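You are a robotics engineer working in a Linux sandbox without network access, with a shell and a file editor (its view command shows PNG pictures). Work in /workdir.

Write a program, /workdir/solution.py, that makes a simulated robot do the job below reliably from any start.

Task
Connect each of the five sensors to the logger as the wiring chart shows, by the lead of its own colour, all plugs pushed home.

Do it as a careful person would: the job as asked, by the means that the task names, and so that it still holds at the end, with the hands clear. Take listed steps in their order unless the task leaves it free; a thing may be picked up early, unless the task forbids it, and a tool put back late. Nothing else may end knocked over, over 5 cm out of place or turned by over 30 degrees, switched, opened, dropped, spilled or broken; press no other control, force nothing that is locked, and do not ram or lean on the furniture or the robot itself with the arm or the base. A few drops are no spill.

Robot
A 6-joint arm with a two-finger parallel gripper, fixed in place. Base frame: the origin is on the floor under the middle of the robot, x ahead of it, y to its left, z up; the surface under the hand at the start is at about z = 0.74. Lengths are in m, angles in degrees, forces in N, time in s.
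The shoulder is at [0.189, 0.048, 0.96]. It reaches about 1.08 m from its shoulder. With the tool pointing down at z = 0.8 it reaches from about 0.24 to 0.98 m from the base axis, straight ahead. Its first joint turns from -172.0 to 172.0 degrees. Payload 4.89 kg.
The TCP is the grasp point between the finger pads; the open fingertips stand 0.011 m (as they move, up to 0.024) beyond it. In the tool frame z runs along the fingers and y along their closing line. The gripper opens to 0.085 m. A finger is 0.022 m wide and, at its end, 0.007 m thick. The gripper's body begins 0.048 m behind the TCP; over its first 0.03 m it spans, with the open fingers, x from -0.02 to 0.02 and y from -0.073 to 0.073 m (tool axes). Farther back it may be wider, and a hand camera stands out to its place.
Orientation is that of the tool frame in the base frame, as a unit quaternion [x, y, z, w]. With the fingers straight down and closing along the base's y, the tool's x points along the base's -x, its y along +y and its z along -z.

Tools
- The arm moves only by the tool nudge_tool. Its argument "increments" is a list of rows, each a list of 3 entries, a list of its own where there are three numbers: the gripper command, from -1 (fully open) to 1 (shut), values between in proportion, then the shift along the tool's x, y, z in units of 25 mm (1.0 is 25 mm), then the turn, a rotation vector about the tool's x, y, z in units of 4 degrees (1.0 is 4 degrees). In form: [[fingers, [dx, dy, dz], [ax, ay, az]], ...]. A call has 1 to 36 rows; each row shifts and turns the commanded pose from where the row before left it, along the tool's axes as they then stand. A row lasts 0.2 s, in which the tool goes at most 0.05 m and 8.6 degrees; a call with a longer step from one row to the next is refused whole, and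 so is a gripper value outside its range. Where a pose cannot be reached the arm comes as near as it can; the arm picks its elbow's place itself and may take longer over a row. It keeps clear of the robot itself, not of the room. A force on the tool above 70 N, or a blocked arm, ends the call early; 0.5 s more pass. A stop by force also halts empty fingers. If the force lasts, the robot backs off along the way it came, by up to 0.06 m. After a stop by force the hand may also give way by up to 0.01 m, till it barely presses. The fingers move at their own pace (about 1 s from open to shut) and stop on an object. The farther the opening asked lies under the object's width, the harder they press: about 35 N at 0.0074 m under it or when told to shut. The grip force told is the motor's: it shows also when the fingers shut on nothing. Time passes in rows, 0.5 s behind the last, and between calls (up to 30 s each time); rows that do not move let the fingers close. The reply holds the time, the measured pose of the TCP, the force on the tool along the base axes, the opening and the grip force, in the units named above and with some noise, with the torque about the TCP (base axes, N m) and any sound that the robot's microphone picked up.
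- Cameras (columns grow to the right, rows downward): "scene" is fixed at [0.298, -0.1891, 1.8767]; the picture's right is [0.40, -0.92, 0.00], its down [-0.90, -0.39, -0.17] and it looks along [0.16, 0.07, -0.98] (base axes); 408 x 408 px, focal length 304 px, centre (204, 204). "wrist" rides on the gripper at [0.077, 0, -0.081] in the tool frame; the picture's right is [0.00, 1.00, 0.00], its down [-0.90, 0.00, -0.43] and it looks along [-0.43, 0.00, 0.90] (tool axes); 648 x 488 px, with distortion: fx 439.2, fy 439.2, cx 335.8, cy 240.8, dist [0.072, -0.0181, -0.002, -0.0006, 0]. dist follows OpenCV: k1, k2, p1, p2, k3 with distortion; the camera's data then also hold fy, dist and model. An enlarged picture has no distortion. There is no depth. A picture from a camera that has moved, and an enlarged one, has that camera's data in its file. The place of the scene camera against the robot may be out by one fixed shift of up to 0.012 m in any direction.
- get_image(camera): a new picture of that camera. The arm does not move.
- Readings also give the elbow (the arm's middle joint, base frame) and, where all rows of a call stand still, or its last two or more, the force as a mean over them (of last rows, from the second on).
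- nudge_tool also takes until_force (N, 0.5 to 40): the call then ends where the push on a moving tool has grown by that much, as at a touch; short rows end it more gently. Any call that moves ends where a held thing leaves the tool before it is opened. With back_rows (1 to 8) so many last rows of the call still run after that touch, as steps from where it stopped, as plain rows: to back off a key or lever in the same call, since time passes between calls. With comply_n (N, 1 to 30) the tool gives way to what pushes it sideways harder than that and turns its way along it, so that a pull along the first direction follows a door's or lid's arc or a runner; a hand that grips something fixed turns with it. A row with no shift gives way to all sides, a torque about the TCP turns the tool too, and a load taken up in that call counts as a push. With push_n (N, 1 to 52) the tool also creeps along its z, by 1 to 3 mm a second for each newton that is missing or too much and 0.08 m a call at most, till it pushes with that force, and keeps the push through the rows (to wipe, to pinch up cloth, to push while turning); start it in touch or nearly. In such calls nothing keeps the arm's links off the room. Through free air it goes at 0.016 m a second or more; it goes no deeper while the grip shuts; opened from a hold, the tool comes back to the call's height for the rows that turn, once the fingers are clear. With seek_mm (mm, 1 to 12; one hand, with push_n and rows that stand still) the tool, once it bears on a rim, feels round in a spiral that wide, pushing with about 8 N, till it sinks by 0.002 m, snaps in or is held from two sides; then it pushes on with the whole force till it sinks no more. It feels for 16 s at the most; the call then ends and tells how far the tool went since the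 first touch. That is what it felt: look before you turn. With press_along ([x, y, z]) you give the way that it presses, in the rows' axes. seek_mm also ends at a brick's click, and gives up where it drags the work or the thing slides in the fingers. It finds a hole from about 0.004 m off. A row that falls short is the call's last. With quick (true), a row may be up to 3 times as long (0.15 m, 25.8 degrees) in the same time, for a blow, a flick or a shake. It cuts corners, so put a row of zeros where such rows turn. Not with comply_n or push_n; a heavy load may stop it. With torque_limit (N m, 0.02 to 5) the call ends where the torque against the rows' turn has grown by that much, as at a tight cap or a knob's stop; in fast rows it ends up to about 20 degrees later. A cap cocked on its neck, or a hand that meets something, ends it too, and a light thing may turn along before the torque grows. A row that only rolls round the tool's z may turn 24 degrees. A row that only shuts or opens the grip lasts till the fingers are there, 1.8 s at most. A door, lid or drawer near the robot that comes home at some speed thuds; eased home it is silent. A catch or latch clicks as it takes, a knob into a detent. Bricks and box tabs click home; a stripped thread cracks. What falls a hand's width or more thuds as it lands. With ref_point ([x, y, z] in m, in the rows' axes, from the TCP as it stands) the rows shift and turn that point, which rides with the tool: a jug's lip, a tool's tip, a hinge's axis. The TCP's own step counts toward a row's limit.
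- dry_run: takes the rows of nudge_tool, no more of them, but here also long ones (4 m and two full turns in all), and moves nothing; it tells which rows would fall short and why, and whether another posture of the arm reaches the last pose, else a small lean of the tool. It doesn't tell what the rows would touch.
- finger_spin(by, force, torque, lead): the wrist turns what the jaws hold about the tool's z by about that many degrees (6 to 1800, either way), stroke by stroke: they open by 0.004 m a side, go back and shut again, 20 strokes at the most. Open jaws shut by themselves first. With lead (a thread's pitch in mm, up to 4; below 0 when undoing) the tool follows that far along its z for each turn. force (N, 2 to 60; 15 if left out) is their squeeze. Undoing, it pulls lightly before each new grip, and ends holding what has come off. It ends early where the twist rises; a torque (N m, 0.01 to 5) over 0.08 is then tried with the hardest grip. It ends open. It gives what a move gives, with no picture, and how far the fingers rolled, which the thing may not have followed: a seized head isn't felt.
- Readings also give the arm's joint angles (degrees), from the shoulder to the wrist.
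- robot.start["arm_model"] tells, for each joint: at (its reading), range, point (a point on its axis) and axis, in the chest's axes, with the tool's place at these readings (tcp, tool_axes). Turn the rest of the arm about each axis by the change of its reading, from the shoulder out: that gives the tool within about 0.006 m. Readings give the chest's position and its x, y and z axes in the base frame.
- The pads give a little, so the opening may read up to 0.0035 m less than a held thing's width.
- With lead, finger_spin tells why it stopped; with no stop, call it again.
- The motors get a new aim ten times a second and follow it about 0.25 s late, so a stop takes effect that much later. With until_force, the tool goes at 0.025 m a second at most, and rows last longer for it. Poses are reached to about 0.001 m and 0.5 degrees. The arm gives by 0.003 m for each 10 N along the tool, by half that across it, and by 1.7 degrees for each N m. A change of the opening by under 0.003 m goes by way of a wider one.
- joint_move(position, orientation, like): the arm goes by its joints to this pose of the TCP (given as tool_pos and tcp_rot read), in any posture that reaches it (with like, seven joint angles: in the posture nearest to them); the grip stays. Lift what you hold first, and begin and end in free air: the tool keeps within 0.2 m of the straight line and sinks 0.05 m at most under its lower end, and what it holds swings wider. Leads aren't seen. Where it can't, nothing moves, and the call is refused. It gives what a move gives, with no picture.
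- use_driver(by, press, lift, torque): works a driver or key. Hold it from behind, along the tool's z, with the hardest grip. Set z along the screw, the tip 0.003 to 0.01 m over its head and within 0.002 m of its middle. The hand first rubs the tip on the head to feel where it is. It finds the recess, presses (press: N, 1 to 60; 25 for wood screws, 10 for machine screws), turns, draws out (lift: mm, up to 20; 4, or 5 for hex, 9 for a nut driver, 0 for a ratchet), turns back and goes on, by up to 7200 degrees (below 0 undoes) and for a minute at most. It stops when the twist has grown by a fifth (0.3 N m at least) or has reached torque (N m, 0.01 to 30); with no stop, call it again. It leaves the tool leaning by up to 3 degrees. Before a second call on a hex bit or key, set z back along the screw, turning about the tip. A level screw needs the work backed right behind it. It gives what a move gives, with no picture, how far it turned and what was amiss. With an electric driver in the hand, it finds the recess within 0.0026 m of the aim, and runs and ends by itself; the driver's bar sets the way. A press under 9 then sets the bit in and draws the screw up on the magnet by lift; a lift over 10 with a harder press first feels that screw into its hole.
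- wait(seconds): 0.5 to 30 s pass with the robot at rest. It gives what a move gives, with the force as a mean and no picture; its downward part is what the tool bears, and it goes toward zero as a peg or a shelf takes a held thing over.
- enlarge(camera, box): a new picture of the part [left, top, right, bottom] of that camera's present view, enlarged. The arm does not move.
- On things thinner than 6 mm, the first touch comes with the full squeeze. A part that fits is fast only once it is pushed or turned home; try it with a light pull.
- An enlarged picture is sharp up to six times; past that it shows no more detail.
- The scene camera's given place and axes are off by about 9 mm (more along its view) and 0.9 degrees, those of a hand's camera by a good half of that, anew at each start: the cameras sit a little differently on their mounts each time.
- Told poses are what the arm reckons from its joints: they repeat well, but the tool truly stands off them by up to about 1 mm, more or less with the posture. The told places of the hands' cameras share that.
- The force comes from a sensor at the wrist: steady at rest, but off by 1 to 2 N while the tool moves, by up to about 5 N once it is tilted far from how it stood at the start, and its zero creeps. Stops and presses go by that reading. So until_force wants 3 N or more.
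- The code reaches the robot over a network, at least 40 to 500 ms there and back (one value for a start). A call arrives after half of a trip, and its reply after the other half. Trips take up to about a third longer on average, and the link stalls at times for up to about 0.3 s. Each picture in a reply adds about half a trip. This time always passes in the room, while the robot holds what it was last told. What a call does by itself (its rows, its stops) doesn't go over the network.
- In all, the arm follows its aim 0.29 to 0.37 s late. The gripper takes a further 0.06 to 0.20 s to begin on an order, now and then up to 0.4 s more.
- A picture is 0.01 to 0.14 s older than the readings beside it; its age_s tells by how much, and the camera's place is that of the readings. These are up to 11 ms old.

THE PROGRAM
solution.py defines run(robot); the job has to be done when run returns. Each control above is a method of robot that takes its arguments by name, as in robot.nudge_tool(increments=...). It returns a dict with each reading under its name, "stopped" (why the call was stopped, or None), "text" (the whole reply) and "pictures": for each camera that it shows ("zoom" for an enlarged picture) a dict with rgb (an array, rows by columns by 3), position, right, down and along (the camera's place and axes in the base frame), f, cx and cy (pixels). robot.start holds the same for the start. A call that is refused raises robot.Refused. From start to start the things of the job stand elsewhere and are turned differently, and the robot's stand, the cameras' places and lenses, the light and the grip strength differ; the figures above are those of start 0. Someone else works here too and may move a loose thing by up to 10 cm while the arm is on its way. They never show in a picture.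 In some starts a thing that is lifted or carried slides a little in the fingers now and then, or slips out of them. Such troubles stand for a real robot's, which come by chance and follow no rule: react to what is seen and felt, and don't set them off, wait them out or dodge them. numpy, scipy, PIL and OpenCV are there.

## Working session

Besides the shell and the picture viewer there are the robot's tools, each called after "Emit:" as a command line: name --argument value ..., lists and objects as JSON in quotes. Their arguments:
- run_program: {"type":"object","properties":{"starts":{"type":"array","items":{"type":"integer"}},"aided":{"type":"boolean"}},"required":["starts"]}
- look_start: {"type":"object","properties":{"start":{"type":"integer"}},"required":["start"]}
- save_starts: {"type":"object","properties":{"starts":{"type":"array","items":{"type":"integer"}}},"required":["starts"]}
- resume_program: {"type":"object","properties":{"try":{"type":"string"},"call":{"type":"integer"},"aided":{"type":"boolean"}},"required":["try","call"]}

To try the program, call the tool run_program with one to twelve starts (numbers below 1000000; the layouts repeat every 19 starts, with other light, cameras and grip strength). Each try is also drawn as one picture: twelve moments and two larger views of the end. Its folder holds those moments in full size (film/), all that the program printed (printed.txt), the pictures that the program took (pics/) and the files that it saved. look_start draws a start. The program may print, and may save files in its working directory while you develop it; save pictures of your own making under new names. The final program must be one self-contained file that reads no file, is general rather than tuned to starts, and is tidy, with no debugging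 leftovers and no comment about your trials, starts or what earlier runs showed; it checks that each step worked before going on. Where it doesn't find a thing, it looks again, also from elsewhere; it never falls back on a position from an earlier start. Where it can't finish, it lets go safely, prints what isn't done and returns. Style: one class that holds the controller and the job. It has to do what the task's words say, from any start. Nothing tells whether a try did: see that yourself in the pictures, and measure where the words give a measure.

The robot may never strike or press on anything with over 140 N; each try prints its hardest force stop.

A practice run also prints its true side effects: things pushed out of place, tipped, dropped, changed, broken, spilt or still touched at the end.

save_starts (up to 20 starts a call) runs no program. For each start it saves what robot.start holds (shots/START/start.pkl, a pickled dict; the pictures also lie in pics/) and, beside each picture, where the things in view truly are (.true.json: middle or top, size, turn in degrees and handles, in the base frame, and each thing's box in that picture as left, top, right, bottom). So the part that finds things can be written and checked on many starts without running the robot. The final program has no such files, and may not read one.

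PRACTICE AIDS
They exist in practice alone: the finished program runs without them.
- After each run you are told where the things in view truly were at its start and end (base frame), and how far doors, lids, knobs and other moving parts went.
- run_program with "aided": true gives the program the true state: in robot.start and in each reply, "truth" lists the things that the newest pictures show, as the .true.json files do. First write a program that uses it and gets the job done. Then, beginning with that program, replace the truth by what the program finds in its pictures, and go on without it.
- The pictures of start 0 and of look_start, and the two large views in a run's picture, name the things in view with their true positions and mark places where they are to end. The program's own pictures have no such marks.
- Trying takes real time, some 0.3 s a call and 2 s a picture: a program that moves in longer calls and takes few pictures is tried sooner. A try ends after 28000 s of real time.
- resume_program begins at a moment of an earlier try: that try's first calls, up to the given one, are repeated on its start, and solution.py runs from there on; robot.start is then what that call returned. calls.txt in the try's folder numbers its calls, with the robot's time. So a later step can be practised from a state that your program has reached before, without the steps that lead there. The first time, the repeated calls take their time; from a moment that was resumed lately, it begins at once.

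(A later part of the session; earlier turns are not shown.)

```bash
cd /workdir && cat src/p1_head.py src/p2_ctrl.py
```

```text
"""Connect five sensors to a logger, each by the lead of its own colour, as the wiring chart shows.

Everything is found with the wrist camera. Lengths are in metres, angles in degrees, forces in
newtons. A hand pose is the place of the TCP and (heading, pitch, roll): at zero the fingers point
down, close along y, and the camera looks from behind the hand toward +x.
"""
import functools
import itertools
from types import SimpleNamespace

import cv2
import numpy as np
from scipy import ndimage, optimize
from scipy.spatial import ConvexHull, cKDTree
from scipy.spatial.transform import Rotation

UP = np.array([0.0, 0.0, 1.0])

COLOURS = ("red", "orange", "yellow", "green", "blue")
HUE_BANDS = ((-40, 8), (8, 30), (30, 68), (90, 170), (195, 245))
UNSEEN, BARE, OTHER = -2, -1, 5
MAP_STEP = 0.0015

# The plug, along its axis from the middle of its coloured body, where it is held.
PLUG_RADIUS, PIN_RADIUS, CABLE_RADIUS = 0.007, 0.0024, 0.0021
PLUG_COLLAR, PLUG_TIP, PIN_LENGTH = (0.012, 0.02), 0.03, 0.01
LEAD_REACH, TRACE_STEP, HOME_FORCE = 0.42, 0.008, 21.0
PLUG_PROFILE = ((-0.022, -0.012, -0.009, 0.02, 0.0201), (0.003, 0.0045, PLUG_RADIUS, PLUG_RADIUS, PIN_RADIUS))
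COLLAR_RING = np.array([(across, min(0.0065, 0.0092 - abs(across))) for across in np.linspace(-0.0056, 0.0056, 12)])
PLUG_OUTLINE = np.array(  # place, radius and slope of the body, its shoulder, the boot and the cable
    [(place, 0.0066, 0) for place in (0.009, 0.004, -0.001, -0.006)]
    + [(-0.01, 0.0067, slope) for slope in (0.3, 0.5, 0.7, 0.85, 1.0)]
    + [(place, 0.0064 + 0.16 * place, 0.16) for place in (-0.017, -0.019, -0.021)]
    + [(-0.022, 0.0029, 0.5), (-0.022, 0.0029, 0.8), (-0.025, 0.002, 0)])

# The devices, measured from the middle of their row of sockets: (back, left, up) from and to.
SOCKET_HEIGHT = 0.048
SENSOR_PITCH, PORT_PITCH = 0.044, 0.0396
SENSOR_SOLIDS = (((0.0, -0.104, -0.048), (0.034, 0.104, 0.016)),
                 ((0.034, -0.122, -0.048), (0.04, 0.122, 0.022)),
                 ((0.04, -0.096, -0.048), (0.09, 0.096, 0.008)),
                 ((0.004, -0.122, -0.048), (0.04, 0.122, -0.043)))
LOGGER_SOLIDS = (((0.0, -0.11, -0.048), (0.083, 0.11, 0.035)),
                 ((0.012, -0.128, -0.048), (0.07, 0.128, -0.044)))

# The chart: a leaning sheet. Places on it are (left, up) from the middle of its foot.
CHART_WIDTH, CHART_LENGTH, CHART_DEPTH, CHART_LEAN = 0.42, 0.3, 0.195, 28.0
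CHART_ROWS = (0.226, 0.193, 0.160, 0.127, 0.094)
CHART_LABEL, CHART_BOX = (0.073, 0.190), (-0.160, -0.112)

DIGITS = (".+###..  .####+.  .#####.  ...###.  ######+",
          "#####..  ######+  ###+##+  ..+###.  ##++...",
          "#++##..  +#..+##  .+..+##  ..####.  ##+....",
          "..###..  ....##+  ...+##.  .##.##.  ######.",
          "..+##..  ...###.  ..####.  .#+.##.  ###+###",
          "..+##..  .+##+..  ....+##  ##++##+  ....+##",
          "..+##..  .##+...  ##...##  #######  ++..+##",
          "++###++  #######  #######  ....##.  ######+",
          "#######  #######  .#####.  ....##.  .####+.")

OPEN, GRIP_OPENING, RELEASE_OPENING = 0.085, 0.03, 0.024
FINGER_THICKNESS, PLUG_DEPTH, GIVE = 0.007, 0.018, 0.00029
UPPER_ARM, FOREARM, WRIST_SIDE, WRIST_LINK, HAND_LENGTH = 0.425, 0.392, 0.133, 0.1, 0.242


class Trouble(Exception):
    """A step did not work as planned."""


def unit(vector):
    return vector / (np.linalg.norm(vector, axis=-1, keepdims=True) + 1e-12)


def length(vector):
    """The length of vectors as seen from above."""
    return np.linalg.norm(vector[..., :2], axis=-1)


def wrap(angle):
    return (angle + 180.0) % 360.0 - 180.0


def heading_of(vector):
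    return float(np.degrees(np.arctan2(vector[1], vector[0])))


def turn(heading, pitch=0.0, roll=0.0):
    """Axes (forward, left, up) as columns; a positive pitch raises the forward axis."""
    return Rotation.from_euler("ZYX", [heading, -pitch, roll], degrees=True).as_matrix()


def tool_axes(angles):
    return turn(*angles) * [-1.0, 1.0, -1.0]


def corners(low, high):
    return np.array(list(itertools.product(*zip(low, high))), float)


def disc(radius):
    size = 2 * int(round(radius)) + 1
    return cv2.getStructuringElement(cv2.MORPH_ELLIPSE, (size, size))


def solid(points):
    """A convex body: its corners and the planes that bound it."""
    return SimpleNamespace(points=points, planes=np.unique(ConvexHull(points).equations.round(6), axis=0))


def distance_to(solids, points):
    """Distance of each point from the nearest body; it errs on the short side."""
    gaps = [(points @ body.planes[:, :3].T + body.planes[:, 3]).max(-1) for body in solids]
    return np.min(gaps, axis=0) if gaps else np.ones(points.shape[:-1])


def project(view, points):
    """Pixel (column, row) of points in the base frame; far outside for what is not in sight."""
    local = (np.asarray(points) - view.eye) @ view.axes
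    depth = np.maximum(local[..., 2], 1e-4)
    x, y = local[..., 0] / depth, local[..., 1] / depth
    k1, k2, p1, p2 = view.dist[:4]
    r2 = x * x + y * y
    bend = np.minimum(r2, 1.2)
    gain = 1 + k1 * bend + k2 * bend * bend
    near = r2 < 1.2
    u = view.lens[0, 0] * (x * gain + near * (2 * p1 * x * y + p2 * (r2 + 2 * x * x)))
    v = view.lens[1, 1] * (y * gain + near * (p1 * (r2 + 2 * y * y) + 2 * p2 * x * y))
    return np.clip(np.stack([u + view.lens[0, 2], v + view.lens[1, 2]], -1), -2e4, 2e4)


def sample(image, pixels, smooth=True):
    """The image at an array of pixels, zero outside it."""
    grid = pixels.astype(np.float32).reshape(-1, pixels.shape[-2], 2)
    values = cv2.remap(image, grid, None, cv2.INTER_LINEAR if smooth else cv2.INTER_NEAREST)
    return values.reshape(pixels.shape[:-1] + image.shape[2:])


def plane_grid(centre, row_axis, column_axis, half_height, half_width, step):
    rows = np.arange(-round(half_height / step), round(half_height / step) + 1) * step
    columns = np.arange(-round(half_width / step), round(half_width / step) + 1) * step
    return centre + rows[:, None, None] * row_axis + columns[None, :, None] * column_axis


def hue_and_strength(rgb):
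    """Hue, and a saturation that fades where the picture is too dark to tell."""
    hue, saturation, value = cv2.split(cv2.cvtColor(rgb, cv2.COLOR_RGB2HSV))
    return (hue + 60) % 360 - 60, saturation * np.minimum(value / 0.13, 1)


def colour_labels(rgb, least=0.42):
    """Index into COLOURS for each pixel of a white-balanced image, BARE where it has none of them."""
    hue, strength = hue_and_strength(rgb)
    labels = np.full(hue.shape, BARE, np.int8)
    for index, (low, high) in enumerate(HUE_BANDS):
        labels[(strength > least) & (hue >= low) & (hue < high)] = index
    return labels


def tint(rgb, colour):
    """For each pixel, how surely it shows this colour (0 to 1), then the logarithms of its own."""
    rgb = cv2.GaussianBlur(rgb, (0, 0), 0.7)
    hue, strength = hue_and_strength(rgb)
    low, high = HUE_BANDS[COLOURS.index(colour)]
    sure = np.clip(np.minimum(hue - low, high - hue) / 6 + 0.5, 0, 1) * np.clip((strength - 0.2) / 0.4, 0, 1)
    return np.dstack([sure, np.log(rgb + 0.08)])


def direction(heading, pitch=0.0):
    heading, pitch = np.radians(np.broadcast_arrays(heading, pitch))
    return np.stack([np.cos(pitch) * np.cos(heading), np.cos(pitch) * np.sin(heading), np.sin(pitch)], -1)


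def plug_outline(eye, poses):
    """Points on the outline of plugs at (x, y, z, heading, pitch) and on their collars, with normals."""
    middle, axis = poses[:, None, :3], direction(poses[:, 3], poses[:, 4])[:, None]
    sight = unit(eye - middle)
    side = unit(np.cross(axis, sight))
    near = np.cross(side, axis)
    slant = np.sum(sight * axis, -1, keepdims=True) / np.sum(sight * near, -1, keepdims=True)
    place, radius, slope = np.vstack([PLUG_OUTLINE] * 2).T[..., None]
    sine = np.clip(slope * slant, -0.85, 0.85)
    flank = np.repeat([1, -1], len(PLUG_OUTLINE))[:, None] * np.sqrt(1 - sine ** 2) * side + sine * near
    ring = COLLAR_RING[:, :1] * side + COLLAR_RING[:, 1:] * near
    points = [place * axis + radius * flank] + [end * axis + ring for end in PLUG_COLLAR]
    normals = [unit(flank - slope * axis)] + [np.broadcast_to(np.cross(sight, side), ring.shape)] * 2
    return middle + np.concatenate(points, 1), np.concatenate(normals, 1)


def plug_scores(view, tinted, poses, margin):
    """For each pose, how well the colour ends at the outline and how sharp the collar's front edge is."""
    points, normals = plug_outline(view.eye, poses)
    inner, outer = project(view, points - margin * normals), project(view, points + margin * normals)
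    seen = sample(view.open, inner, False) * sample(view.open, outer, False)
    change = sample(tinted, inner) - sample(tinted, outer)
    front = len(COLLAR_RING)
    step = np.hstack([change[:, :-front, 0], np.tanh(np.linalg.norm(change[:, -front:, 1:], axis=-1) / 0.4)])
    return np.sum(step * seen, 1) / np.maximum(seen.sum(1), 0.8 * seen.shape[1])


def fit_plug(view, tinted, guess, spread):
    """The plug that lies best on the picture; `spread` is its play (along, across, up, heading, pitch)."""
    random = np.random.default_rng(0)
    frame = np.eye(5)
    frame[:3, :3] = turn(guess[3]).T
    pixel = np.linalg.norm(guess[:3] - view.eye) / view.lens[0, 0]
    best, scatter = np.zeros(5), np.eye(5)
    for margin in np.geomspace(max(0.0012, 2.5 * pixel), max(0.00025, 1.6 * pixel), 12):
        soft = cv2.GaussianBlur(tinted, (0, 0), 0.6 * margin / pixel)
        tries = random.multivariate_normal(best, scatter, 500)
        scores = plug_scores(view, soft, guess + tries * spread @ frame, margin) - 0.004 * np.sum(tries ** 2, 1)
        leaders = tries[np.argsort(scores)[-50:]]
        best, scatter = leaders.mean(0), 2.2 * np.cov(leaders.T) + 1e-4 * np.eye(5)
    pose = guess + best * spread @ frame
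    score = plug_scores(view, tinted, pose[None], max(0.0012, 1.8 * pixel))[0]
    return SimpleNamespace(place=pose[:3], heading=wrap(pose[3]), pitch=pose[4], score=score, fine=scores.max())


def plug_footprint(plug):
    """Points on the rim and on the axis of a plug, as seen from above."""
    along = np.linspace(PLUG_PROFILE[0][0], PLUG_TIP, 53)
    lines = [np.column_stack([along, side * np.interp(along, *PLUG_PROFILE), 0 * along]) for side in (-1, 0, 1)]
    return plug.place + np.vstack(lines) @ turn(plug.heading).T


def room_beside(place, heading, points, blind=0.0):
    """The free way to the left and right of a place, over the fingers' width; `blind` hides points near the axis."""
    along, across, _ = ((points - place) @ turn(heading)).T
    across = across[(np.abs(along) < 0.0125) & (np.abs(across) >= blind)]
    return np.array([across[across >= 0].min(initial=1.0), -across[across < 0].max(initial=-1.0)])


def without_specks(mask, least):
    _, parts, stats, _ = cv2.connectedComponentsWithStats(mask.astype(np.uint8))
    return (parts > 0) & (stats[parts, cv2.CC_STAT_AREA] >= least)


def read_digits(patches):
    """The numbers 1 to 5 shown, once each, by five upright patches of light print on dark."""
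    ink = np.array([[{"#": 1.0, "+": 0.5, ".": 0.0}[c] for c in row.replace(" ", "")] for row in DIGITS])
    shapes = [unit((shape - shape.mean()).ravel()) for shape in np.hsplit(ink, 5)]
    match = np.zeros((5, 5))
    for index, patch in enumerate(patches):
        level = (np.percentile(patch, 25) + np.percentile(patch, 96)) / 2
        count, parts, stats, middles = cv2.connectedComponentsWithStats((patch > level).astype(np.uint8))
        if count < 2:
            continue
        off_centre = np.linalg.norm(middles[1:] / patch.shape[::-1] - 0.5, axis=1)
        best = 1 + np.argmax(stats[1:, 4] * np.exp(-(off_centre / 0.25) ** 2))
        x, y, width, height, _ = stats[best]
        glyph = (parts[y:y + height, x:x + width] == best).astype(np.float32)
        glyph = cv2.resize(glyph, (7, 9), interpolation=cv2.INTER_AREA)
        match[index] = [unit((glyph - glyph.mean()).ravel()) @ shape for shape in shapes]
    rows, numbers = optimize.linear_sum_assignment(-match)
    if np.sum((match.argmax(1) == numbers) & (match[rows, numbers] > 0.6)) < 4:
        return None
    return [int(number) + 1 for number in numbers]


def fingertip(opening):
    """How far the fingertips stand beyond the TCP."""
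    return np.sqrt(0.057 ** 2 - (opening / 2 - 0.006) ** 2) - 0.033


def finger_blocks(opening):
    """The corners of the blocks that make up the two fingers, in the tool frame."""
    gap, tip = opening / 2, fingertip(opening)
    blocks = [corners((-0.011, gap, tip - 0.038), (0.011, gap + 0.007, tip)),
              corners((-0.008, gap, tip - 0.04), (0.008, gap + 0.014, tip - 0.007)),
              np.vstack([corners((-0.014, gap, tip - 0.05), (0.014, gap + 0.034, tip - 0.035)),
                         corners((-0.019, 0.01, -0.09), (0.019, 0.069, -0.06))])]
    return blocks + [block * [1, -1, 1] for block in blocks]


@functools.lru_cache(maxsize=None)
def hand_points(opening):
    """Points on the outside of the gripper, in the tool frame."""
    edges = [np.linspace(a, b, 4) for block in finger_blocks(opening)
             for a, b in itertools.combinations(block[ConvexHull(block).vertices], 2)
             if np.count_nonzero(a - b) == 1 or a[0] * b[0] > 0 > (a[2] + 0.055) * (b[2] + 0.055)]
    around = np.radians(np.arange(0, 360, 45))
    rings = [np.column_stack([0.04 * np.cos(around), 0.04 * np.sin(around), np.full(8, z)])
             for z in (-0.1, -0.14, -0.18)]
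    points = np.vstack(edges + rings + [corners((-0.055, -0.015, -0.125), (-0.03, 0.015, -0.085))])
    return np.unique(points.round(4), axis=0)


class Wiring:
    """The controller and the job."""

    def __init__(self, robot):
        self.robot = robot
        self.reading = robot.start
        self.opening = OPEN
        self.angles = np.zeros(3)
        self.take_measured_pose()
        first_joint = np.array(robot.start["arm_model"]["point"][0])
        self.shoulder = np.array(robot.start["chest position"]) + first_joint
        self.wide = robot.start["pictures"]["wrist"]
        self.told_eye = (self.wide["position"] - self.aim) @ self.aim_axes
        self.told_axes = self.aim_axes.T @ np.column_stack([self.wide[k] for k in ("right", "down", "along")])
        self.wide_spot = self.aim + self.aim_axes @ [-0.008, 0, PLUG_DEPTH]
        self.mount = np.zeros(6)
        self.white = None
        self.table = 0.74
        self.devices = []
        self.sockets = {}
        self.chart = None
        self.ports = {}
        self.seated = {}
        self.grid = self.map = None
        self.plugs = []
        self.lumps = self.cables = self.cable_colours = None
        self.expected = {}
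        self.phantoms = []
        self.tried = []
        self.tugs = dict.fromkeys(COLOURS, 0)
        self.snags = dict.fromkeys(COLOURS, 0)
        self.hold = None
        self.sounds = ""

    # ---------------------------------------------------------------- moving

    def call(self, control, **arguments):
        """Use one of the robot's controls, and note what was heard meanwhile."""
        try:
            reply = control(**arguments)
        except self.robot.Refused as refusal:
            raise Trouble(f"the robot refused: {refusal}") from refusal
        self.sounds += str(reply.get("heard") or "")
        return reply

    def nudge(self, rows, **options):
        self.reading = self.call(self.robot.nudge_tool, increments=rows, **options)

    def measured_pose(self):
        return np.array(self.reading["tool_pos"]), Rotation.from_quat(self.reading["tcp_rot"]).as_matrix()

    def take_measured_pose(self):
        """Take the pose that the arm reports as the one it was told to hold."""
        self.aim, self.aim_axes = self.measured_pose()
        heading, pitch, roll = Rotation.from_matrix(self.aim_axes * [-1, 1, -1]).as_euler("ZYX", degrees=True)
        self.angles = np.array([self.angles[0] + wrap(heading - self.angles[0]), -pitch, roll])

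    def force(self):
        return np.array(self.reading.get("mean force", self.reading["force"]))

    def row(self, shift=(0, 0, 0), spin=(0, 0, 0)):
        fingers = float(np.clip(1 - 2 * self.opening / OPEN, -1, 1))
        return [fingers, [float(s) / 0.025 for s in shift], [float(a) / 4 for a in spin]]

    def follow(self, poses, speed=0.24, rest=1, pressing=False, **options):
        """Move in straight lines through (place, angles) poses; tell whether the last was reached."""
        rows, marks = [], []
        place, axes, angles = self.aim, self.aim_axes, self.angles
        for goal, goal_angles in poses:
            count = max(1, int(np.ceil(np.linalg.norm(goal - place) / (0.2 * speed))),
                        int(np.ceil(np.linalg.norm(goal_angles - angles) / 7.0)))
            for step, step_angles in zip(np.linspace(place, goal, count + 1)[1:],
                                         np.linspace(angles, goal_angles, count + 1)[1:]):
                step_axes = tool_axes(step_angles)
                spin = Rotation.from_matrix(axes.T @ step_axes).as_rotvec(degrees=True)
                rows.append(self.row((step - place) @ axes, spin))
                place, axes, angles = step, step_axes, step_angles
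                marks.append((place, axes, angles))
        rows += [self.row()] * rest
        marks += marks[-1:] * rest
        for first in range(0, len(rows), 36):
            self.nudge(rows[first:first + 36], **options)
            self.aim, self.aim_axes, self.angles = marks[first:first + 36][-1]
            place, axes = self.measured_pose()
            twist = Rotation.from_matrix(axes.T @ self.aim_axes).magnitude()
            if self.reading["stopped"] or np.linalg.norm(place - self.aim) > 0.012 * (1 + pressing) or twist > 0.06:
                self.take_measured_pose()
                return False
        if not pressing and np.linalg.norm(self.force()) < 3:
            self.aim = self.aim + 0.4 * (place - self.aim)
            self.aim_axes = self.aim_axes @ Rotation.from_rotvec(
                0.4 * Rotation.from_matrix(self.aim_axes.T @ axes).as_rotvec()).as_matrix()
        return True

    def shift(self, by, **options):
        return self.follow([(self.aim + by, self.angles)], **options)

    def set_opening(self, opening):
        self.opening = opening
        self.nudge([self.row()])

    def bearing(self, place):
        """The angle of the first joint with the hand pointing down over this place."""
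        offset = (place - self.shoulder)[:2]
        return heading_of(offset) - np.degrees(np.arcsin(min(1.0, WRIST_SIDE / np.linalg.norm(offset))))

    def within_wrist_range(self, place, heading):
        """The same heading, or the nearest that the last joint allows."""
        bearing = self.bearing(place)
        return bearing + float(np.clip(wrap(heading - bearing), -168, 168))

    def arm_spheres(self, place, axes):
        """Centres of the wrist and forearm, or None where the pose is out of reach."""
        wrist = place - HAND_LENGTH * axes[:, 2]
        if length(wrist - self.shoulder) < 0.25:
            return None
        side = turn(self.bearing(wrist))[:, 1]
        inner = wrist - WRIST_LINK * unit(np.cross(axes[:, 2], side))
        elbow_side = inner - WRIST_SIDE * side
        span = np.linalg.norm(elbow_side - self.shoulder)
        if not 0.2 < span < UPPER_ARM + FOREARM - 0.012:
            return None
        return np.array([wrist, inner, elbow_side, elbow_side + 0.12 * (self.shoulder - elbow_side) / span])

    def obstacles(self):
        things = self.devices + [self.chart] * bool(self.chart)
        return [body for thing in things for body in thing.solids] + list(self.seated.values())

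    def clearance(self, place, angles, opening):
        """The least gap between hand or arm and the things that stand on the table; -1 out of reach."""
        axes = tool_axes(angles)
        arm = self.arm_spheres(place, axes)
        if arm is None or abs(angles[0] - self.bearing(place)) > 171:
            return -1.0
        housing = self.told_eye + corners((-0.014, -0.017, -0.04), (0.021, 0.017, 0.0))
        hand = place + np.vstack([hand_points(round(opening, 3)), housing]) @ axes.T
        bodies = self.obstacles()
        return min(distance_to(bodies, hand).min(), distance_to(bodies, arm).min() - 0.065)

    def way_is_free(self, poses, margin=0.015):
        """Whether the straight lines through the poses keep clear; the two ends may be tighter."""
        opening = max(self.opening, self.reading["opening"])
        steps = [np.r_[self.aim, self.angles]]
        for place, angles in poses:
            goal = np.r_[place, angles]
            count = int(max(np.linalg.norm((goal - steps[-1])[:3]) / 0.025, np.abs(goal - steps[-1])[3:].max() / 10))
            steps += list(np.linspace(steps[-1], goal, count + 2)[1:])
        ends = min(self.clearance(step[:3], step[3:], opening) for step in (steps[0], steps[-1]))
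        least = min(margin, max(ends - 0.002, -0.5))
        return all(self.clearance(step[:3], step[3:], opening) >= least for step in steps[1:-1])

    def travel(self, place, angles):
        """Go to a pose through free air, above the leads and clear of what stands on the table."""
        goal = (np.asarray(place, float), np.asarray(angles, float))

        def over(pose, height, inward):
            offset = (pose[0] - self.shoulder) * [1, 1, 0]
            spot = pose[0] - inward * unit(offset) * (np.linalg.norm(offset) > 0.6)
            return np.r_[spot[:2], max(spot[2], self.table + height)], pose[1]

        def middle(height):
            offsets = (np.array([self.aim, goal[0]]) - self.shoulder) * [1, 1, 0]
            spot = self.shoulder + 0.45 * unit(unit(offsets).sum(0))
            return np.r_[spot[:2], self.table + height], (self.angles + goal[1]) / 2

        here = (self.aim, self.angles)
        ways = [[over(here, 0.1, 0), over(here, height, inward)] + [middle(height)] * detour
                + [over(goal, height, inward), over(goal, 0.1, 0), goal]
                for detour in (0, 1) for inward in (0, 0.08, 0.2) for height in (0.1, 0.15, 0.22, 0.32)]
        for way in ways:
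            way = [pose for pose, before in zip(way, [here] + way)
                   if np.abs(np.r_[pose] - np.r_[before]).max() > 1e-6] or [goal]
            if self.way_is_free(way):
                if self.follow(way, rest=2):
                    return
                self.shift(0.02 * UP)
                raise Trouble("the arm stopped short of its goal")
        raise Trouble("there is no free way for the arm")

    # ---------------------------------------------------------------- looking

    def look(self, box=None):
        """A new picture of the wrist camera, or of a part of its view, enlarged."""
        if box is None:
            picture = self.call(self.robot.get_image, camera="wrist")["pictures"]["wrist"]
        else:
            picture = self.call(self.robot.enlarge, camera="wrist", box=[int(b) for b in box])["pictures"]["zoom"]
        rgb = picture["rgb"].astype(np.float32) / 255
        if self.white is None:
            grey = rgb[(rgb.min(2) > 0.7 * rgb.max(2)) & (rgb.max(2) > 0.3)]
            self.white = np.median(grey / grey.mean(1, keepdims=True), 0) if len(grey) else np.ones(3, np.float32)
        view = self.camera(picture)
        view.rgb = rgb / self.white
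        view.tool, view.tool_axes = self.measured_pose()
        view.clear = np.full(rgb.shape[:2], 1, np.uint8)
        for block in finger_blocks(self.reading["opening"]):
            outline = project(view, view.tool + block @ view.tool_axes.T).astype(np.int32)
            cv2.fillConvexPoly(view.clear, cv2.convexHull(outline), 0)
        view.clear = cv2.erode(view.clear, disc(4 if self.mount.any() else 20))
        view.open = np.ones_like(view.clear)
        return view

    def camera(self, picture):
        view = SimpleNamespace(
            told_eye=np.array(picture["position"]),
            told_axes=Rotation.from_matrix(np.column_stack([picture[k] for k in ("right", "down", "along")])).as_matrix(),
            lens=np.array([[picture["f"], 0, picture["cx"] - 0.5],
                           [0, picture.get("fy", picture["f"]), picture["cy"] - 0.5], [0, 0, 1]]),
            dist=np.array(picture.get("dist", np.zeros(5)), float))
        return self.mounted(view, self.mount)

    @staticmethod
    def mounted(view, mount):
        """Correct the told place and axes of the camera for the way it really sits."""
        view.eye = view.told_eye + view.told_axes @ mount[:3]
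        view.axes = view.told_axes @ Rotation.from_rotvec(mount[3:]).as_matrix()
        return view

    def viewpoint(self, target, distance, angles, drop=0.0):
        """The TCP's place that shows the target from this far, `drop` degrees below the picture's middle."""
        sight = self.told_axes @ [0, np.sin(np.radians(drop)), np.cos(np.radians(drop))]
        return target - tool_axes(angles) @ (self.told_eye + distance * sight)

    def look_at(self, target, distance, angles, drop=0.0):
        """Look at the target with open fingers, from the nearest pose to the one asked that is free."""
        for farther, lean in itertools.product((0, 0.04, -0.04, 0.09), (0, -8, 8, -16, 16, 28)):
            leaning = np.add(angles, [0, lean, 0])
            place = self.viewpoint(target, distance + farther, leaning, drop)
            leaning[0] = self.within_wrist_range(place, leaning[0])
            if place[2] > self.table + 0.11 and self.clearance(place, leaning, OPEN) > 0.03:
                if self.clearance(self.aim, self.angles, OPEN) > 0.01 and self.aim[2] > self.table + 0.07:
                    self.opening = OPEN
                self.travel(place, leaning)
                if self.reading["opening"] < OPEN - 0.005:
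                    self.set_opening(OPEN)
                return self.look()
        raise Trouble("there is no free place to look from")

    def views_from(self, wishes):
        """The views that can be had, one for each (target, distance, angles, drop)."""
        for wish in wishes:
            try:
                yield self.look_at(*wish)
            except Trouble:
                continue
```

```bash
cd /workdir && cat src/p3_setup.py src/p4_leads.py
```

```text
    # ---------------------------------------------------------------- the sensors, the logger and the chart

    def find_sensors(self, view):
        """The places of five coloured blocks that stand in a row, in the order of COLOURS."""
        step = 0.002
        grid = plane_grid(np.r_[view.eye[:2], self.table + 0.06], [1, 0, 0], [0, 1, 0], 0.7, 0.7, step)
        labels = colour_labels(sample(view.rgb, project(view, grid)))
        blocks = []
        for index in range(len(COLOURS)):
            thick = cv2.morphologyEx((labels == index).astype(np.uint8), cv2.MORPH_OPEN, disc(0.008 / step))
            _, _, stats, middles = cv2.connectedComponentsWithStats(thick)
            blocks.append([grid[round(y), round(x)] for (x, y), stat in zip(middles[1:], stats[1:])
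                           if 0.0005 < stat[4] * step ** 2 < 0.0026 and max(stat[2:4]) * step < 0.075])
        best, least = None, 0.008
        for places in map(np.array, itertools.product(*blocks)):
            along = np.linalg.svd(places - places.mean(0))[2][0]
            ranks = np.argsort(np.argsort(places @ along)) - 2
            error = np.linalg.norm(places - places.mean(0) - SENSOR_PITCH * ranks[:, None] * along, axis=1).mean()
            if error < least:
                best, least = places, error
        return best

    def device(self, holes, shapes):
        """A device, given its row of sockets; they face the robot."""
        middle = holes.mean(0)
        along = np.linalg.svd(holes - middle)[2][0]
        back = unit(np.cross(along, UP))
        heading = heading_of(back * np.sign(back @ (middle - self.shoulder)))
        axes = turn(heading)
        return SimpleNamespace(holes=holes, middle=middle, heading=heading, axes=axes, shapes=shapes,
                               solids=[solid(middle + corners(*shape) @ axes.T) for shape in shapes])

    @staticmethod
    def hole_map(view, middle, axes, half_height, half_width, step):
        """A piece of a device's face, and how much each place on it looks like a socket's dark hole."""
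        grid = plane_grid(middle, -axes[:, 2], -axes[:, 1], half_height, half_width, step)
        pixels = project(view, grid)
        light = np.log(sample(view.rgb, pixels).max(-1) + 0.05)
        inner = cv2.GaussianBlur(light, (0, 0), 0.0012 / step)
        rim = np.min([ndimage.shift(inner, 0.0062 / step * np.array([np.cos(a), np.sin(a)]), order=0, mode="nearest")
                      for a in np.radians(np.arange(0, 360, 45))], axis=0)
        seen = cv2.erode(sample(view.clear, pixels, False), disc(0.005 / step))
        return grid, light, np.maximum(rim - inner, 0) * seen

    def find_hole(self, view, guess, axes, reach):
        """The point of the face where a hole shows within `reach` of the guess, or None."""
        step = 0.0002
        grid, light, score = self.hole_map(view, guess, axes, reach + 0.008, reach + 0.008, step)
        score[np.linalg.norm(grid - guess, axis=-1) > reach] = 0
        if score.max() < 0.3:
            return None
        point = grid[np.unravel_index(score.argmax(), score.shape)]
        for _ in range(3):
            off = np.linalg.norm(grid - point, axis=-1)
            dark, bright = np.median(light[off < 0.002]), np.median(light[(off > 0.0045) & (off < 0.006)])
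            weight = np.clip((bright - light) / max(bright - dark, 0.1) * 2 - 0.5, 0, 1) * (off < 0.0048)
            point = np.tensordot(weight, grid, 2) / (weight.sum() + 1e-9)
        return point if 0.0024 < np.sqrt(weight.sum() / np.pi) * step < 0.0043 else None

    def find_row(self, view, device, reach):
        """Where the view shows the device's five holes, up to `reach` along the row from where expected."""
        step = 0.001
        grid, _, score = self.hole_map(view, device.middle, device.axes, 0.03, reach + 0.11, step)
        score = cv2.dilate(np.minimum(score, 0.6), disc(0.002 / step))
        spread = device.holes - device.middle
        scales = np.linspace(0.86, 1.18, 17)
        totals = np.array([cv2.GaussianBlur(sum(ndimage.shift(score, (0, tooth), order=0) for tooth in
                                                scale * spread @ device.axes[:, 1] / step), (0, 0), 1.5)
                           for scale in scales])
        totals[:, np.abs((grid - device.middle) @ device.axes[:, 1]) > reach] = 0
        if totals.max() < 1.3:
            return [None] * 5
        scale, row, column = np.unravel_index(totals.argmax(), totals.shape)
        return [self.find_hole(view, guess, device.axes, 0.004) for guess in grid[row, column] + scales[scale] * spread]

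    def locate_devices(self):
        """Find the sensors and, in line with them, the logger, to within a centimetre."""
        self.follow([(np.r_[self.aim[:2], max(self.aim[2], self.table + 0.36)], self.angles)], rest=0)
        spots = [np.array([x, y, self.table]) for x in (0.6, 0.7, 0.45) for y in (-0.08, -0.35, 0.2)]
        for view in self.views_from((spot, 0.52, (0, 0, 0), -3) for spot in spots):
            blocks = self.find_sensors(view)
            if blocks is None:
                continue
            rough = self.device(blocks, SENSOR_SOLIDS)
            ranks = np.argsort(np.argsort(blocks @ rough.axes[:, 1])) - 2
            middle = np.r_[(rough.middle - 0.014 * rough.axes[:, 0])[:2], self.table + SOCKET_HEIGHT]
            left = rough.axes[:, 1]
            sensors = self.device(middle + SENSOR_PITCH * ranks[:, None] * left, SENSOR_SOLIDS)
            for side in (-1, 1):
                centre = middle + 0.25 * side * left
                logger = self.device(centre - PORT_PITCH * np.arange(-2, 3)[:, None] * left, LOGGER_SOLIDS)
                for front in self.views_from([((middle + centre) / 2, 0.38, (sensors.heading, 12, 0), 2)]):
                    ports = self.find_row(front, logger, 0.06)
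                    offsets = [port - hole for port, hole in zip(ports, logger.holes) if port is not None]
                    if len(offsets) >= 4:
                        moved = np.mean(offsets, 0) @ left * left
                        self.devices = [sensors, self.device(logger.holes + moved, LOGGER_SOLIDS)]
                        return
        raise Trouble("the sensors and the logger were not found")

    def feel_table(self):
        """Touch a bare place in front of the devices, to learn the height of the table."""
        spots = self.spot(-0.1, np.array([0.0, 0.06, -0.06, 0.12, -0.12]))
        for view in self.views_from([(spots[0], 0.3, (self.devices[0].heading, 0, 0))]):
            patches = [plane_grid(spot, [1, 0, 0], [0, 1, 0], 0.03, 0.04, 0.002) for spot in spots]
            taken = [np.sum(colour_labels(sample(view.rgb, project(view, patch))) != BARE) for patch in patches]
            self.opening = GRIP_OPENING
            self.travel(spots[np.argmin(taken)] + 0.07 * UP, self.angles)
            touched = not self.shift(-0.035 * UP, speed=0.025, until_force=4) \
                or not self.shift(-0.03 * UP, speed=0.008, until_force=4)
            height = self.aim[2] - fingertip(GRIP_OPENING)
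            self.shift(0.08 * UP)
            if touched:
                rise = (height - self.table) * UP
                self.devices = [self.device(device.holes + rise, device.shapes) for device in self.devices]
                self.table = height
                return
        raise Trouble("the table was not felt")

    def adjust(self, views, sightings):
        """Fit the ten holes and the camera's seat on the hand to all sightings (view, hole, pixel)."""
        which_view, which_hole, pixels = map(np.array, zip(*sightings))
        guess = np.vstack([device.holes for device in self.devices])

        def errors(values):
            holes = values[6:].reshape(-1, 3)
            shown = np.array([project(self.mounted(view, values[:6]), holes) for view in views])
            return np.r_[(shown[which_view, which_hole] - pixels).ravel() / 0.4,
                         values[:3] / 0.005, values[3:6] / 0.01, (holes - guess).ravel() / 0.03,
                         (holes[:, 2].mean() - self.table - SOCKET_HEIGHT) / 0.0004]

        fit = optimize.least_squares(errors, np.r_[self.mount, guess.ravel()], loss="soft_l1", x_scale=0.001)
        self.mount = fit.x[:6]
        misses = np.linalg.norm(errors(fit.x)[:2 * len(pixels)].reshape(-1, 2), axis=1) * 0.4
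        counts = np.bincount(which_hole[misses < 2], minlength=10).reshape(2, 5)
        devices = []
        for device, holes, seen in zip(self.devices, fit.x[6:].reshape(2, 5, 3), counts):
            if np.sum(seen >= 3) < 3:
                return False
            ranks = np.argsort(np.argsort(device.holes @ device.axes[:, 1]))
            line = np.polyfit(ranks[seen >= 3], holes[seen >= 3], 1)
            devices.append(self.device(ranks[:, None] * line[0] + line[1], device.shapes))
        self.devices = devices
        return np.median(misses) < 1.0

    def measure_sockets(self):
        """Look at the sockets from many sides: that tells both their places and the camera's own."""
        sensors, logger = self.devices
        views, sightings = [], []
        for extra in (0, 12, -12):
            stances = ((sensors, 0.22, -32, 20, 0), (sensors, 0.24, 25, 8, -10), (sensors, 0.3, 0, 22, 8),
                       (logger, 0.24, -30, 8, 10), (logger, 0.2, 0, 24, -6), (logger, 0.22, 38, 18, 0))
            for view in self.views_from((device.middle, distance, (device.heading + yaw + extra, pitch, roll), 2)
                                        for device, distance, yaw, pitch, roll in stances):
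                points = self.find_row(view, sensors, 0.019) + self.find_row(view, logger, 0.019)
                sightings += [(len(views), index, project(view, point))
                              for index, point in enumerate(points) if point is not None]
                views.append(view)
            if len(views) >= 5 and len(sightings) >= 25 and self.adjust(views, sightings):
                numbers = self.port_numbers(views)
                if numbers:
                    for names, device in zip((COLOURS, numbers), self.devices):
                        self.sockets.update({name: SimpleNamespace(place=hole, heading=device.heading, axes=device.axes)
                                             for name, hole in zip(names, device.holes)})
                    return
        raise Trouble("the sockets could not be measured")

    def port_numbers(self, views):
        """The numbers printed over the logger's ports."""
        logger = self.devices[1]
        spots = logger.holes + 0.023 * UP
        for view in sorted(views, key=lambda view: -unit(logger.middle - view.eye) @ logger.axes[:, 0]):
            grids = [plane_grid(spot, -UP, -logger.axes[:, 1], 0.012, 0.012, 0.0004) for spot in spots]
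            numbers = read_digits([sample(view.rgb, project(view, grid)).mean(-1) for grid in grids])
            if numbers:
                return numbers
        return None

    def on_chart(self, pose, places):
        """Base-frame points of (left, up) places on a chart that stands at (x, y, heading)."""
        x, y, heading = (np.asarray(value)[..., None] for value in pose)
        left, up = np.moveaxis(np.asarray(places, float), -1, 0)
        back, rise = up * np.sin(np.radians(CHART_LEAN)), up * np.cos(np.radians(CHART_LEAN))
        cos, sin = np.cos(np.radians(heading)), np.sin(np.radians(heading))
        return np.stack(np.broadcast_arrays(x + back * cos - left * sin, y + back * sin + left * cos,
                                            self.table + rise), -1)

    def find_chart(self, view):
        """The pose (x, y, heading) at which the chart's print lies best on the picture, or None."""
        bright = np.percentile(view.rgb.min(2), 85)
        coloured = (colour_labels(view.rgb) >= 0) & (view.rgb.max(2) > 0.45 * bright)
        dark = (view.rgb.max(2) < 0.45 * bright) & (view.clear > 0)
        paper = (view.rgb.min(2) > 0.6 * bright) & ~coloured
        rows = np.array(CHART_ROWS)
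        (label_in, label_out), (box_out, box_in) = CHART_LABEL, CHART_BOX
        marks = [(coloured, itertools.product((label_in + 0.003, label_out - 0.003), np.r_[rows - 0.01, rows + 0.01])),
                 (coloured, itertools.product((-0.09, -0.02, 0.05), rows)),
                 (dark, itertools.product((box_out + 0.004, box_in - 0.004), np.r_[rows - 0.01, rows + 0.01])),
                 (paper, itertools.product((label_out + 0.005, label_in - 0.005, box_in + 0.005, box_out - 0.005),
                                           np.r_[rows - 0.009, rows + 0.009])),
                 (paper, itertools.product(np.linspace(-0.16, 0.19, 12), (rows[-1] - 0.02, rows[-1] - 0.05)))]
        marks = [(mask.astype(np.float32), np.array(list(places))) for mask, places in marks]
        start = np.mean([device.middle for device in self.devices], 0) + 0.2 * self.devices[0].axes[:, 0]
        best, span = np.r_[start[:2], self.devices[0].heading], np.array([0.2, 0.3, 28.0])
        for count, blur in ((41, 4.0), (15, 2.0), (11, 1.0), (9, 0.7)):
            poses = np.stack(np.meshgrid(*np.linspace(best - span, best + span, count).T)).reshape(3, count, -1)
            soft = [(cv2.GaussianBlur(mask, (0, 0), blur), places) for mask, places in marks]
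            score = np.array([np.mean([sample(mask, project(view, self.on_chart(batch, places))).mean(-1)
                                       for mask, places in soft], 0) for batch in poses.transpose(1, 0, 2)])
            best = poses.reshape(3, -1)[:, score.argmax()]
            span = span * 4 / (count - 1)
        return best if score.max() > 0.55 else None

    def read_chart(self):
        """Find the chart and read from it the port of each colour."""
        heading = self.devices[0].heading
        target = np.mean([device.middle for device in self.devices], 0) + 0.26 * self.devices[0].axes[:, 0] + 0.1 * UP
        for yaw, pitch, distance in ((0, 22, 0.5), (0, 26, 0.42), (-15, 22, 0.46), (15, 18, 0.55), (0, 10, 0.55)):
            for view in self.views_from([(target, distance, (heading + yaw, pitch, 0), -6)]):
                pose = self.find_chart(view)
                if pose is None:
                    continue
                target = self.on_chart(pose, [(0.0, CHART_ROWS[2])])[0]
                self.stand_chart(pose)
                wiring = self.read_rows(view, pose)
                if wiring:
                    return wiring
        raise Trouble("the wiring chart could not be read")

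    def stand_chart(self, pose):
        half = CHART_WIDTH / 2
        sheet = self.on_chart(pose, list(itertools.product((-half, half), (0, CHART_LENGTH))))
        back = turn(pose[2])[:, 0]
        foot = np.vstack([sheet[::2], sheet[::2] + CHART_DEPTH * back])
        self.chart = SimpleNamespace(pose=pose, solids=[solid(np.vstack([sheet, sheet + 0.012 * back])),
                                                        solid(np.vstack([foot, foot + 0.005 * UP]))])

    def read_rows(self, view, pose):
        """For each colour the number in the box at which its line ends, or None if any is unclear."""
        def pixels(left, up, half_width, half_height):
            places = plane_grid(np.array([left, up]), [0, -1], [-1, 0], half_height, half_width, 0.0005)
            return project(view, self.on_chart(pose, places.reshape(-1, 2)).reshape(places.shape[:2] + (3,)))

        boxes = [pixels(np.mean(CHART_BOX), row, 0.018, 0.0135) for row in CHART_ROWS]
        if min(sample(view.clear, box, False).mean() for box in boxes) < 0.98:
            return None
        numbers = read_digits([sample(view.rgb, box).mean(-1) for box in boxes])
        ends = [colour_labels(sample(view.rgb, pixels(CHART_BOX[1] + 0.01, row, 0.006, 0.006))) for row in CHART_ROWS]
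        votes = np.array([np.bincount(end[end >= 0], minlength=5) for end in ends])
        if not numbers or votes.max(1).min() < 40 or len(set(votes.argmax(1))) < 5:
            return None
        return {COLOURS[colour]: number for colour, number in zip(votes.argmax(1), numbers)}

    # ---------------------------------------------------------------- finding the leads

    def spot(self, back, left, up=0.0):
        """A place given from the middle of the foot of the devices' fronts."""
        middle = np.mean([device.middle for device in self.devices], 0) - SOCKET_HEIGHT * UP
        return middle + np.stack(np.broadcast_arrays(back, left, up), -1) @ self.devices[0].axes.T

    def back_and_left(self, place):
        return ((place - self.spot(0, 0)) @ self.devices[0].axes).T[:2]

    def start_map(self):
        """A map of the table, to be filled with the colour that lies at each place."""
        self.grid = plane_grid(self.spot(0.08, 0, 0.003), [1, 0, 0], [0, 1, 0], 0.42, 0.75, MAP_STEP)
        self.map = np.full(self.grid.shape[:2], UNSEEN, np.int8)

    def enter(self, view):
        """Enter into the map what the view shows of the table."""
        view.open = view.clear.copy()
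        for body in self.obstacles():
            points = np.linspace(body.points[:, None], body.points, 6).reshape(-1, 3)
            points = points[(points - view.eye) @ view.axes[:, 2] > 0.01]
            if len(points) > 2:
                cv2.fillConvexPoly(view.open, cv2.convexHull(project(view, points).astype(np.int32)), 0)
        view.open = cv2.erode(view.open, disc(2))
        pixels = project(view, self.grid)
        view.seen = (sample(view.open, pixels, False) > 0) & (unit(view.eye - self.grid)[..., 2] > 0.66)
        labels, faint = (sample(colour_labels(view.rgb, least) + 1, pixels, False) - 1 for least in (0.34, 0.2))
        size = round(0.036 / MAP_STEP)
        for hues in ([0], [1, 2], [3], [4]):
            alike = np.isin(faint, hues)
            broad = cv2.blur(alike.astype(np.float32), (size, size)) > 0.8
            labels[alike & (cv2.dilate(broad.astype(np.uint8), np.ones((2 * size, 2 * size))) > 0)] = OTHER
        self.map[view.seen] = labels[view.seen]
        return view

    def loose_plugs(self, view, colour):
        """The plugs of this colour that the view shows lying on the table."""
        tinted = tint(view.rgb, colour)
        thickness = ndimage.distance_transform_edt(view.seen & (self.map == COLOURS.index(colour))) * MAP_STEP
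        headings, slides = np.reshape(np.meshgrid(np.arange(-180, 180, 10), np.arange(-0.012, 0.013, 0.003)), (2, -1))
        fits = []
        for _ in range(10):
            if thickness.max() < 0.0052:
                break
            lump = self.grid[np.unravel_index(cv2.GaussianBlur(thickness, (0, 0), 1).argmax(), thickness.shape)]
            sides = (-0.007, 0, 0.007) if thickness.max() > 0.009 else (0,)
            thickness[length(self.grid - lump) < 0.013] = 0
            sight = lump - view.eye
            place = view.eye + sight * (self.table + PLUG_RADIUS - view.eye[2]) / sight[2]
            for side in sides:
                places = place + slides[:, None] * direction(headings) + side * direction(headings + 90)
                poses = np.column_stack([places, headings, 0 * headings])
                scores = plug_scores(view, tinted, poses, 0.0025)
                if scores.max() > 0.25:
                    fits.append(fit_plug(view, tinted, poses[scores.argmax()], [0.004, 0.003, 0.0012, 10, 3]))
        plugs = []
        for fit in sorted(fits, key=lambda fit: -fit.score):
            doubted = any(length(fit.place - phantom) < 0.02 for phantom in self.phantoms)
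            if fit.score > (0.8 if doubted else 0.58) and all(length(fit.place - plug.place) > 0.012 for plug in plugs):
                plugs.append(SimpleNamespace(colour=colour, **vars(fit)))
        return plugs

    def survey(self, view):
        """Sort what the map holds into the loose plugs that the view shows, other lumps, and cable."""
        self.plugs = [plug for colour in COLOURS if self.open_ends(colour) for plug in self.loose_plugs(view, colour)]
        rest, layers = np.zeros(self.map.shape, bool), np.zeros(self.map.shape, np.uint8)
        for index, colour in enumerate(COLOURS):
            mask = (self.map == index).astype(np.uint8)
            for plug in self.plugs_of(colour):
                ends = plug.place + [[-0.014], [0.01]] * direction(plug.heading)
                ends += (ends - view.eye) * (ends[0, 2] - self.grid[0, 0, 2]) / (view.eye[2] - ends[0, 2])
                first, last = np.rint((ends - self.grid[0, 0])[:, 1::-1] / MAP_STEP).astype(int).tolist()
                cv2.line(mask, first, last, 0, round(0.018 / MAP_STEP))
            mask = without_specks(ndimage.binary_opening(mask, np.ones((2, 2))), 10)
            rest |= mask
            layers += cv2.dilate(mask.astype(np.uint8), disc(2))
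        lumps = cv2.morphologyEx(rest.astype(np.uint8), cv2.MORPH_OPEN, disc(0.0056 / MAP_STEP))
        self.lumps = self.grid[(lumps > 0) | rest & (layers > 1) | (self.map == OTHER)]
        self.cables, self.cable_colours = self.grid[rest], self.map[rest]

    def plugs_of(self, colour):
        return [plug for plug in self.plugs if plug.colour == colour]

    def cable_of(self, colour):
        return self.cables[self.cable_colours == COLOURS.index(colour)]

    def trace(self, plug):
        """Points along the cable, one step apart, from a plug on for as far as the map shows it."""
        cable, bends = cKDTree(self.cable_of(plug.colour)[:, :2]), np.arange(-40, 41, 4)
        heading, missed = plug.heading + 180, 0
        points = [plug.place + step * TRACE_STEP * direction(heading) for step in range(4)]
        while missed < 5 and len(points) * TRACE_STEP < 0.33:
            rays = points[-1] + np.linspace(0.004, 0.016, 5)[:, None, None] * direction(heading + bends)
            support = cable.query_ball_point(rays[..., :2], 0.0022, return_length=True).sum(0) - 0.15 * np.abs(bends)
            missed = 0 if support.max() > 9 else missed + 1
            heading += 0 if missed else bends[support.argmax()]
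            points.append(points[-1] + TRACE_STEP * direction(heading))
        return np.array(points[:len(points) - missed])

    def table_views(self, spots):
        """Views of the table around (back, left) spots, entered into the map."""
        angles = (self.devices[0].heading, 0, 0)
        return map(self.enter, self.views_from((self.spot(*spot), 0.42, angles, -10) for spot in spots))

    def search(self, colour):
        """Look over the table, first where the lead is expected, until a loose plug of it shows."""
        near = self.expected[colour]
        spots = [(back, left) for back in (-0.08, 0.1, 0.26) for left in (-0.5, -0.27, 0.0, 0.3)]
        spots.sort(key=lambda spot: length(self.spot(*spot) - near))
        back, left = self.back_and_left(near)
        for view in self.table_views([(np.clip(back, -0.08, 0.2), np.clip(left, -0.5, 0.4))] + spots):
            self.survey(view)
            if self.plugs_of(colour):
                break
        return self.plugs_of(colour)

    def look_over(self, place, heading):
        """Survey a place on the table from close by, along the heading if that can be had."""
        ends = place + np.array([[-0.028], [0.02]]) * direction(heading)
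        for swing, (ahead, height, pitch) in itertools.product((0, 30, -30, 70, -70, 180), (
                (0.01, 0.12, 0), (0.055, 0.13, 0), (-0.04, 0.12, 0), (0.09, 0.15, -8), (-0.05, 0.13, 14),
                (0.01, 0.2, 0), (-0.09, 0.14, 22))):
            hover = np.r_[place[:2], self.table + height] + ahead * direction(heading + swing)
            angles = np.array([self.within_wrist_range(hover, heading + swing), pitch, 0])
            sight = np.linspace(hover + tool_axes(angles) @ self.told_eye, ends, 30)
            in_sight = distance_to(self.obstacles(), sight).min() > 0.003
            if in_sight and self.clearance(hover, angles, GRIP_OPENING) > 0.015:
                self.opening = GRIP_OPENING
                self.travel(hover, angles)
                self.survey(self.enter(self.look()))
                return True
        return False

    def look_closely(self, plug):
        """The same plug as seen from close by, or as it was if there is no place to look from."""
        for _ in range(3):
            if not self.look_over(plug.place, plug.heading):
                break
            if not self.plugs_of(plug.colour):
                self.phantoms.append(plug.place)
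                raise Trouble("the plug is not where it was seen")
            before, plug = plug, min(self.plugs_of(plug.colour), key=lambda other: length(other.place - plug.place))
            if length(plug.place - before.place) < 0.015 and abs(wrap(plug.heading - before.heading)) < 20:
                break
        return plug

    def order_of_leads(self):
        """The colours in the order in which to take them: a lead that lies on top of another comes first."""
        list(self.table_views([(0.12, 0.34), (-0.06, 0.3), (-0.06, -0.3), (0.1, -0.4), (0.24, -0.36)]))
        masks, closed = {}, {}
        for index, colour in enumerate(COLOURS):
            masks[colour] = mask = without_specks(self.map == index, 26)
            closed[colour] = cv2.morphologyEx(mask.astype(np.uint8), cv2.MORPH_CLOSE, disc(0.008 / MAP_STEP))
            self.expected[colour] = np.median(self.grid[mask], 0) if mask.any() else self.spot(0, 0)
        distance = length((self.grid - self.spot(-0.03, 0)) * [2, 1, 0])
        order = []
        while len(order) < len(COLOURS):
            rest = [colour for colour in COLOURS if colour not in order]
            order.append(min(rest, key=lambda colour: (
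                sum(np.sum(closed[colour][masks[other]]) // 4 for other in rest if other != colour),
                distance[masks[colour]].min(initial=1.0))))
        return order
```

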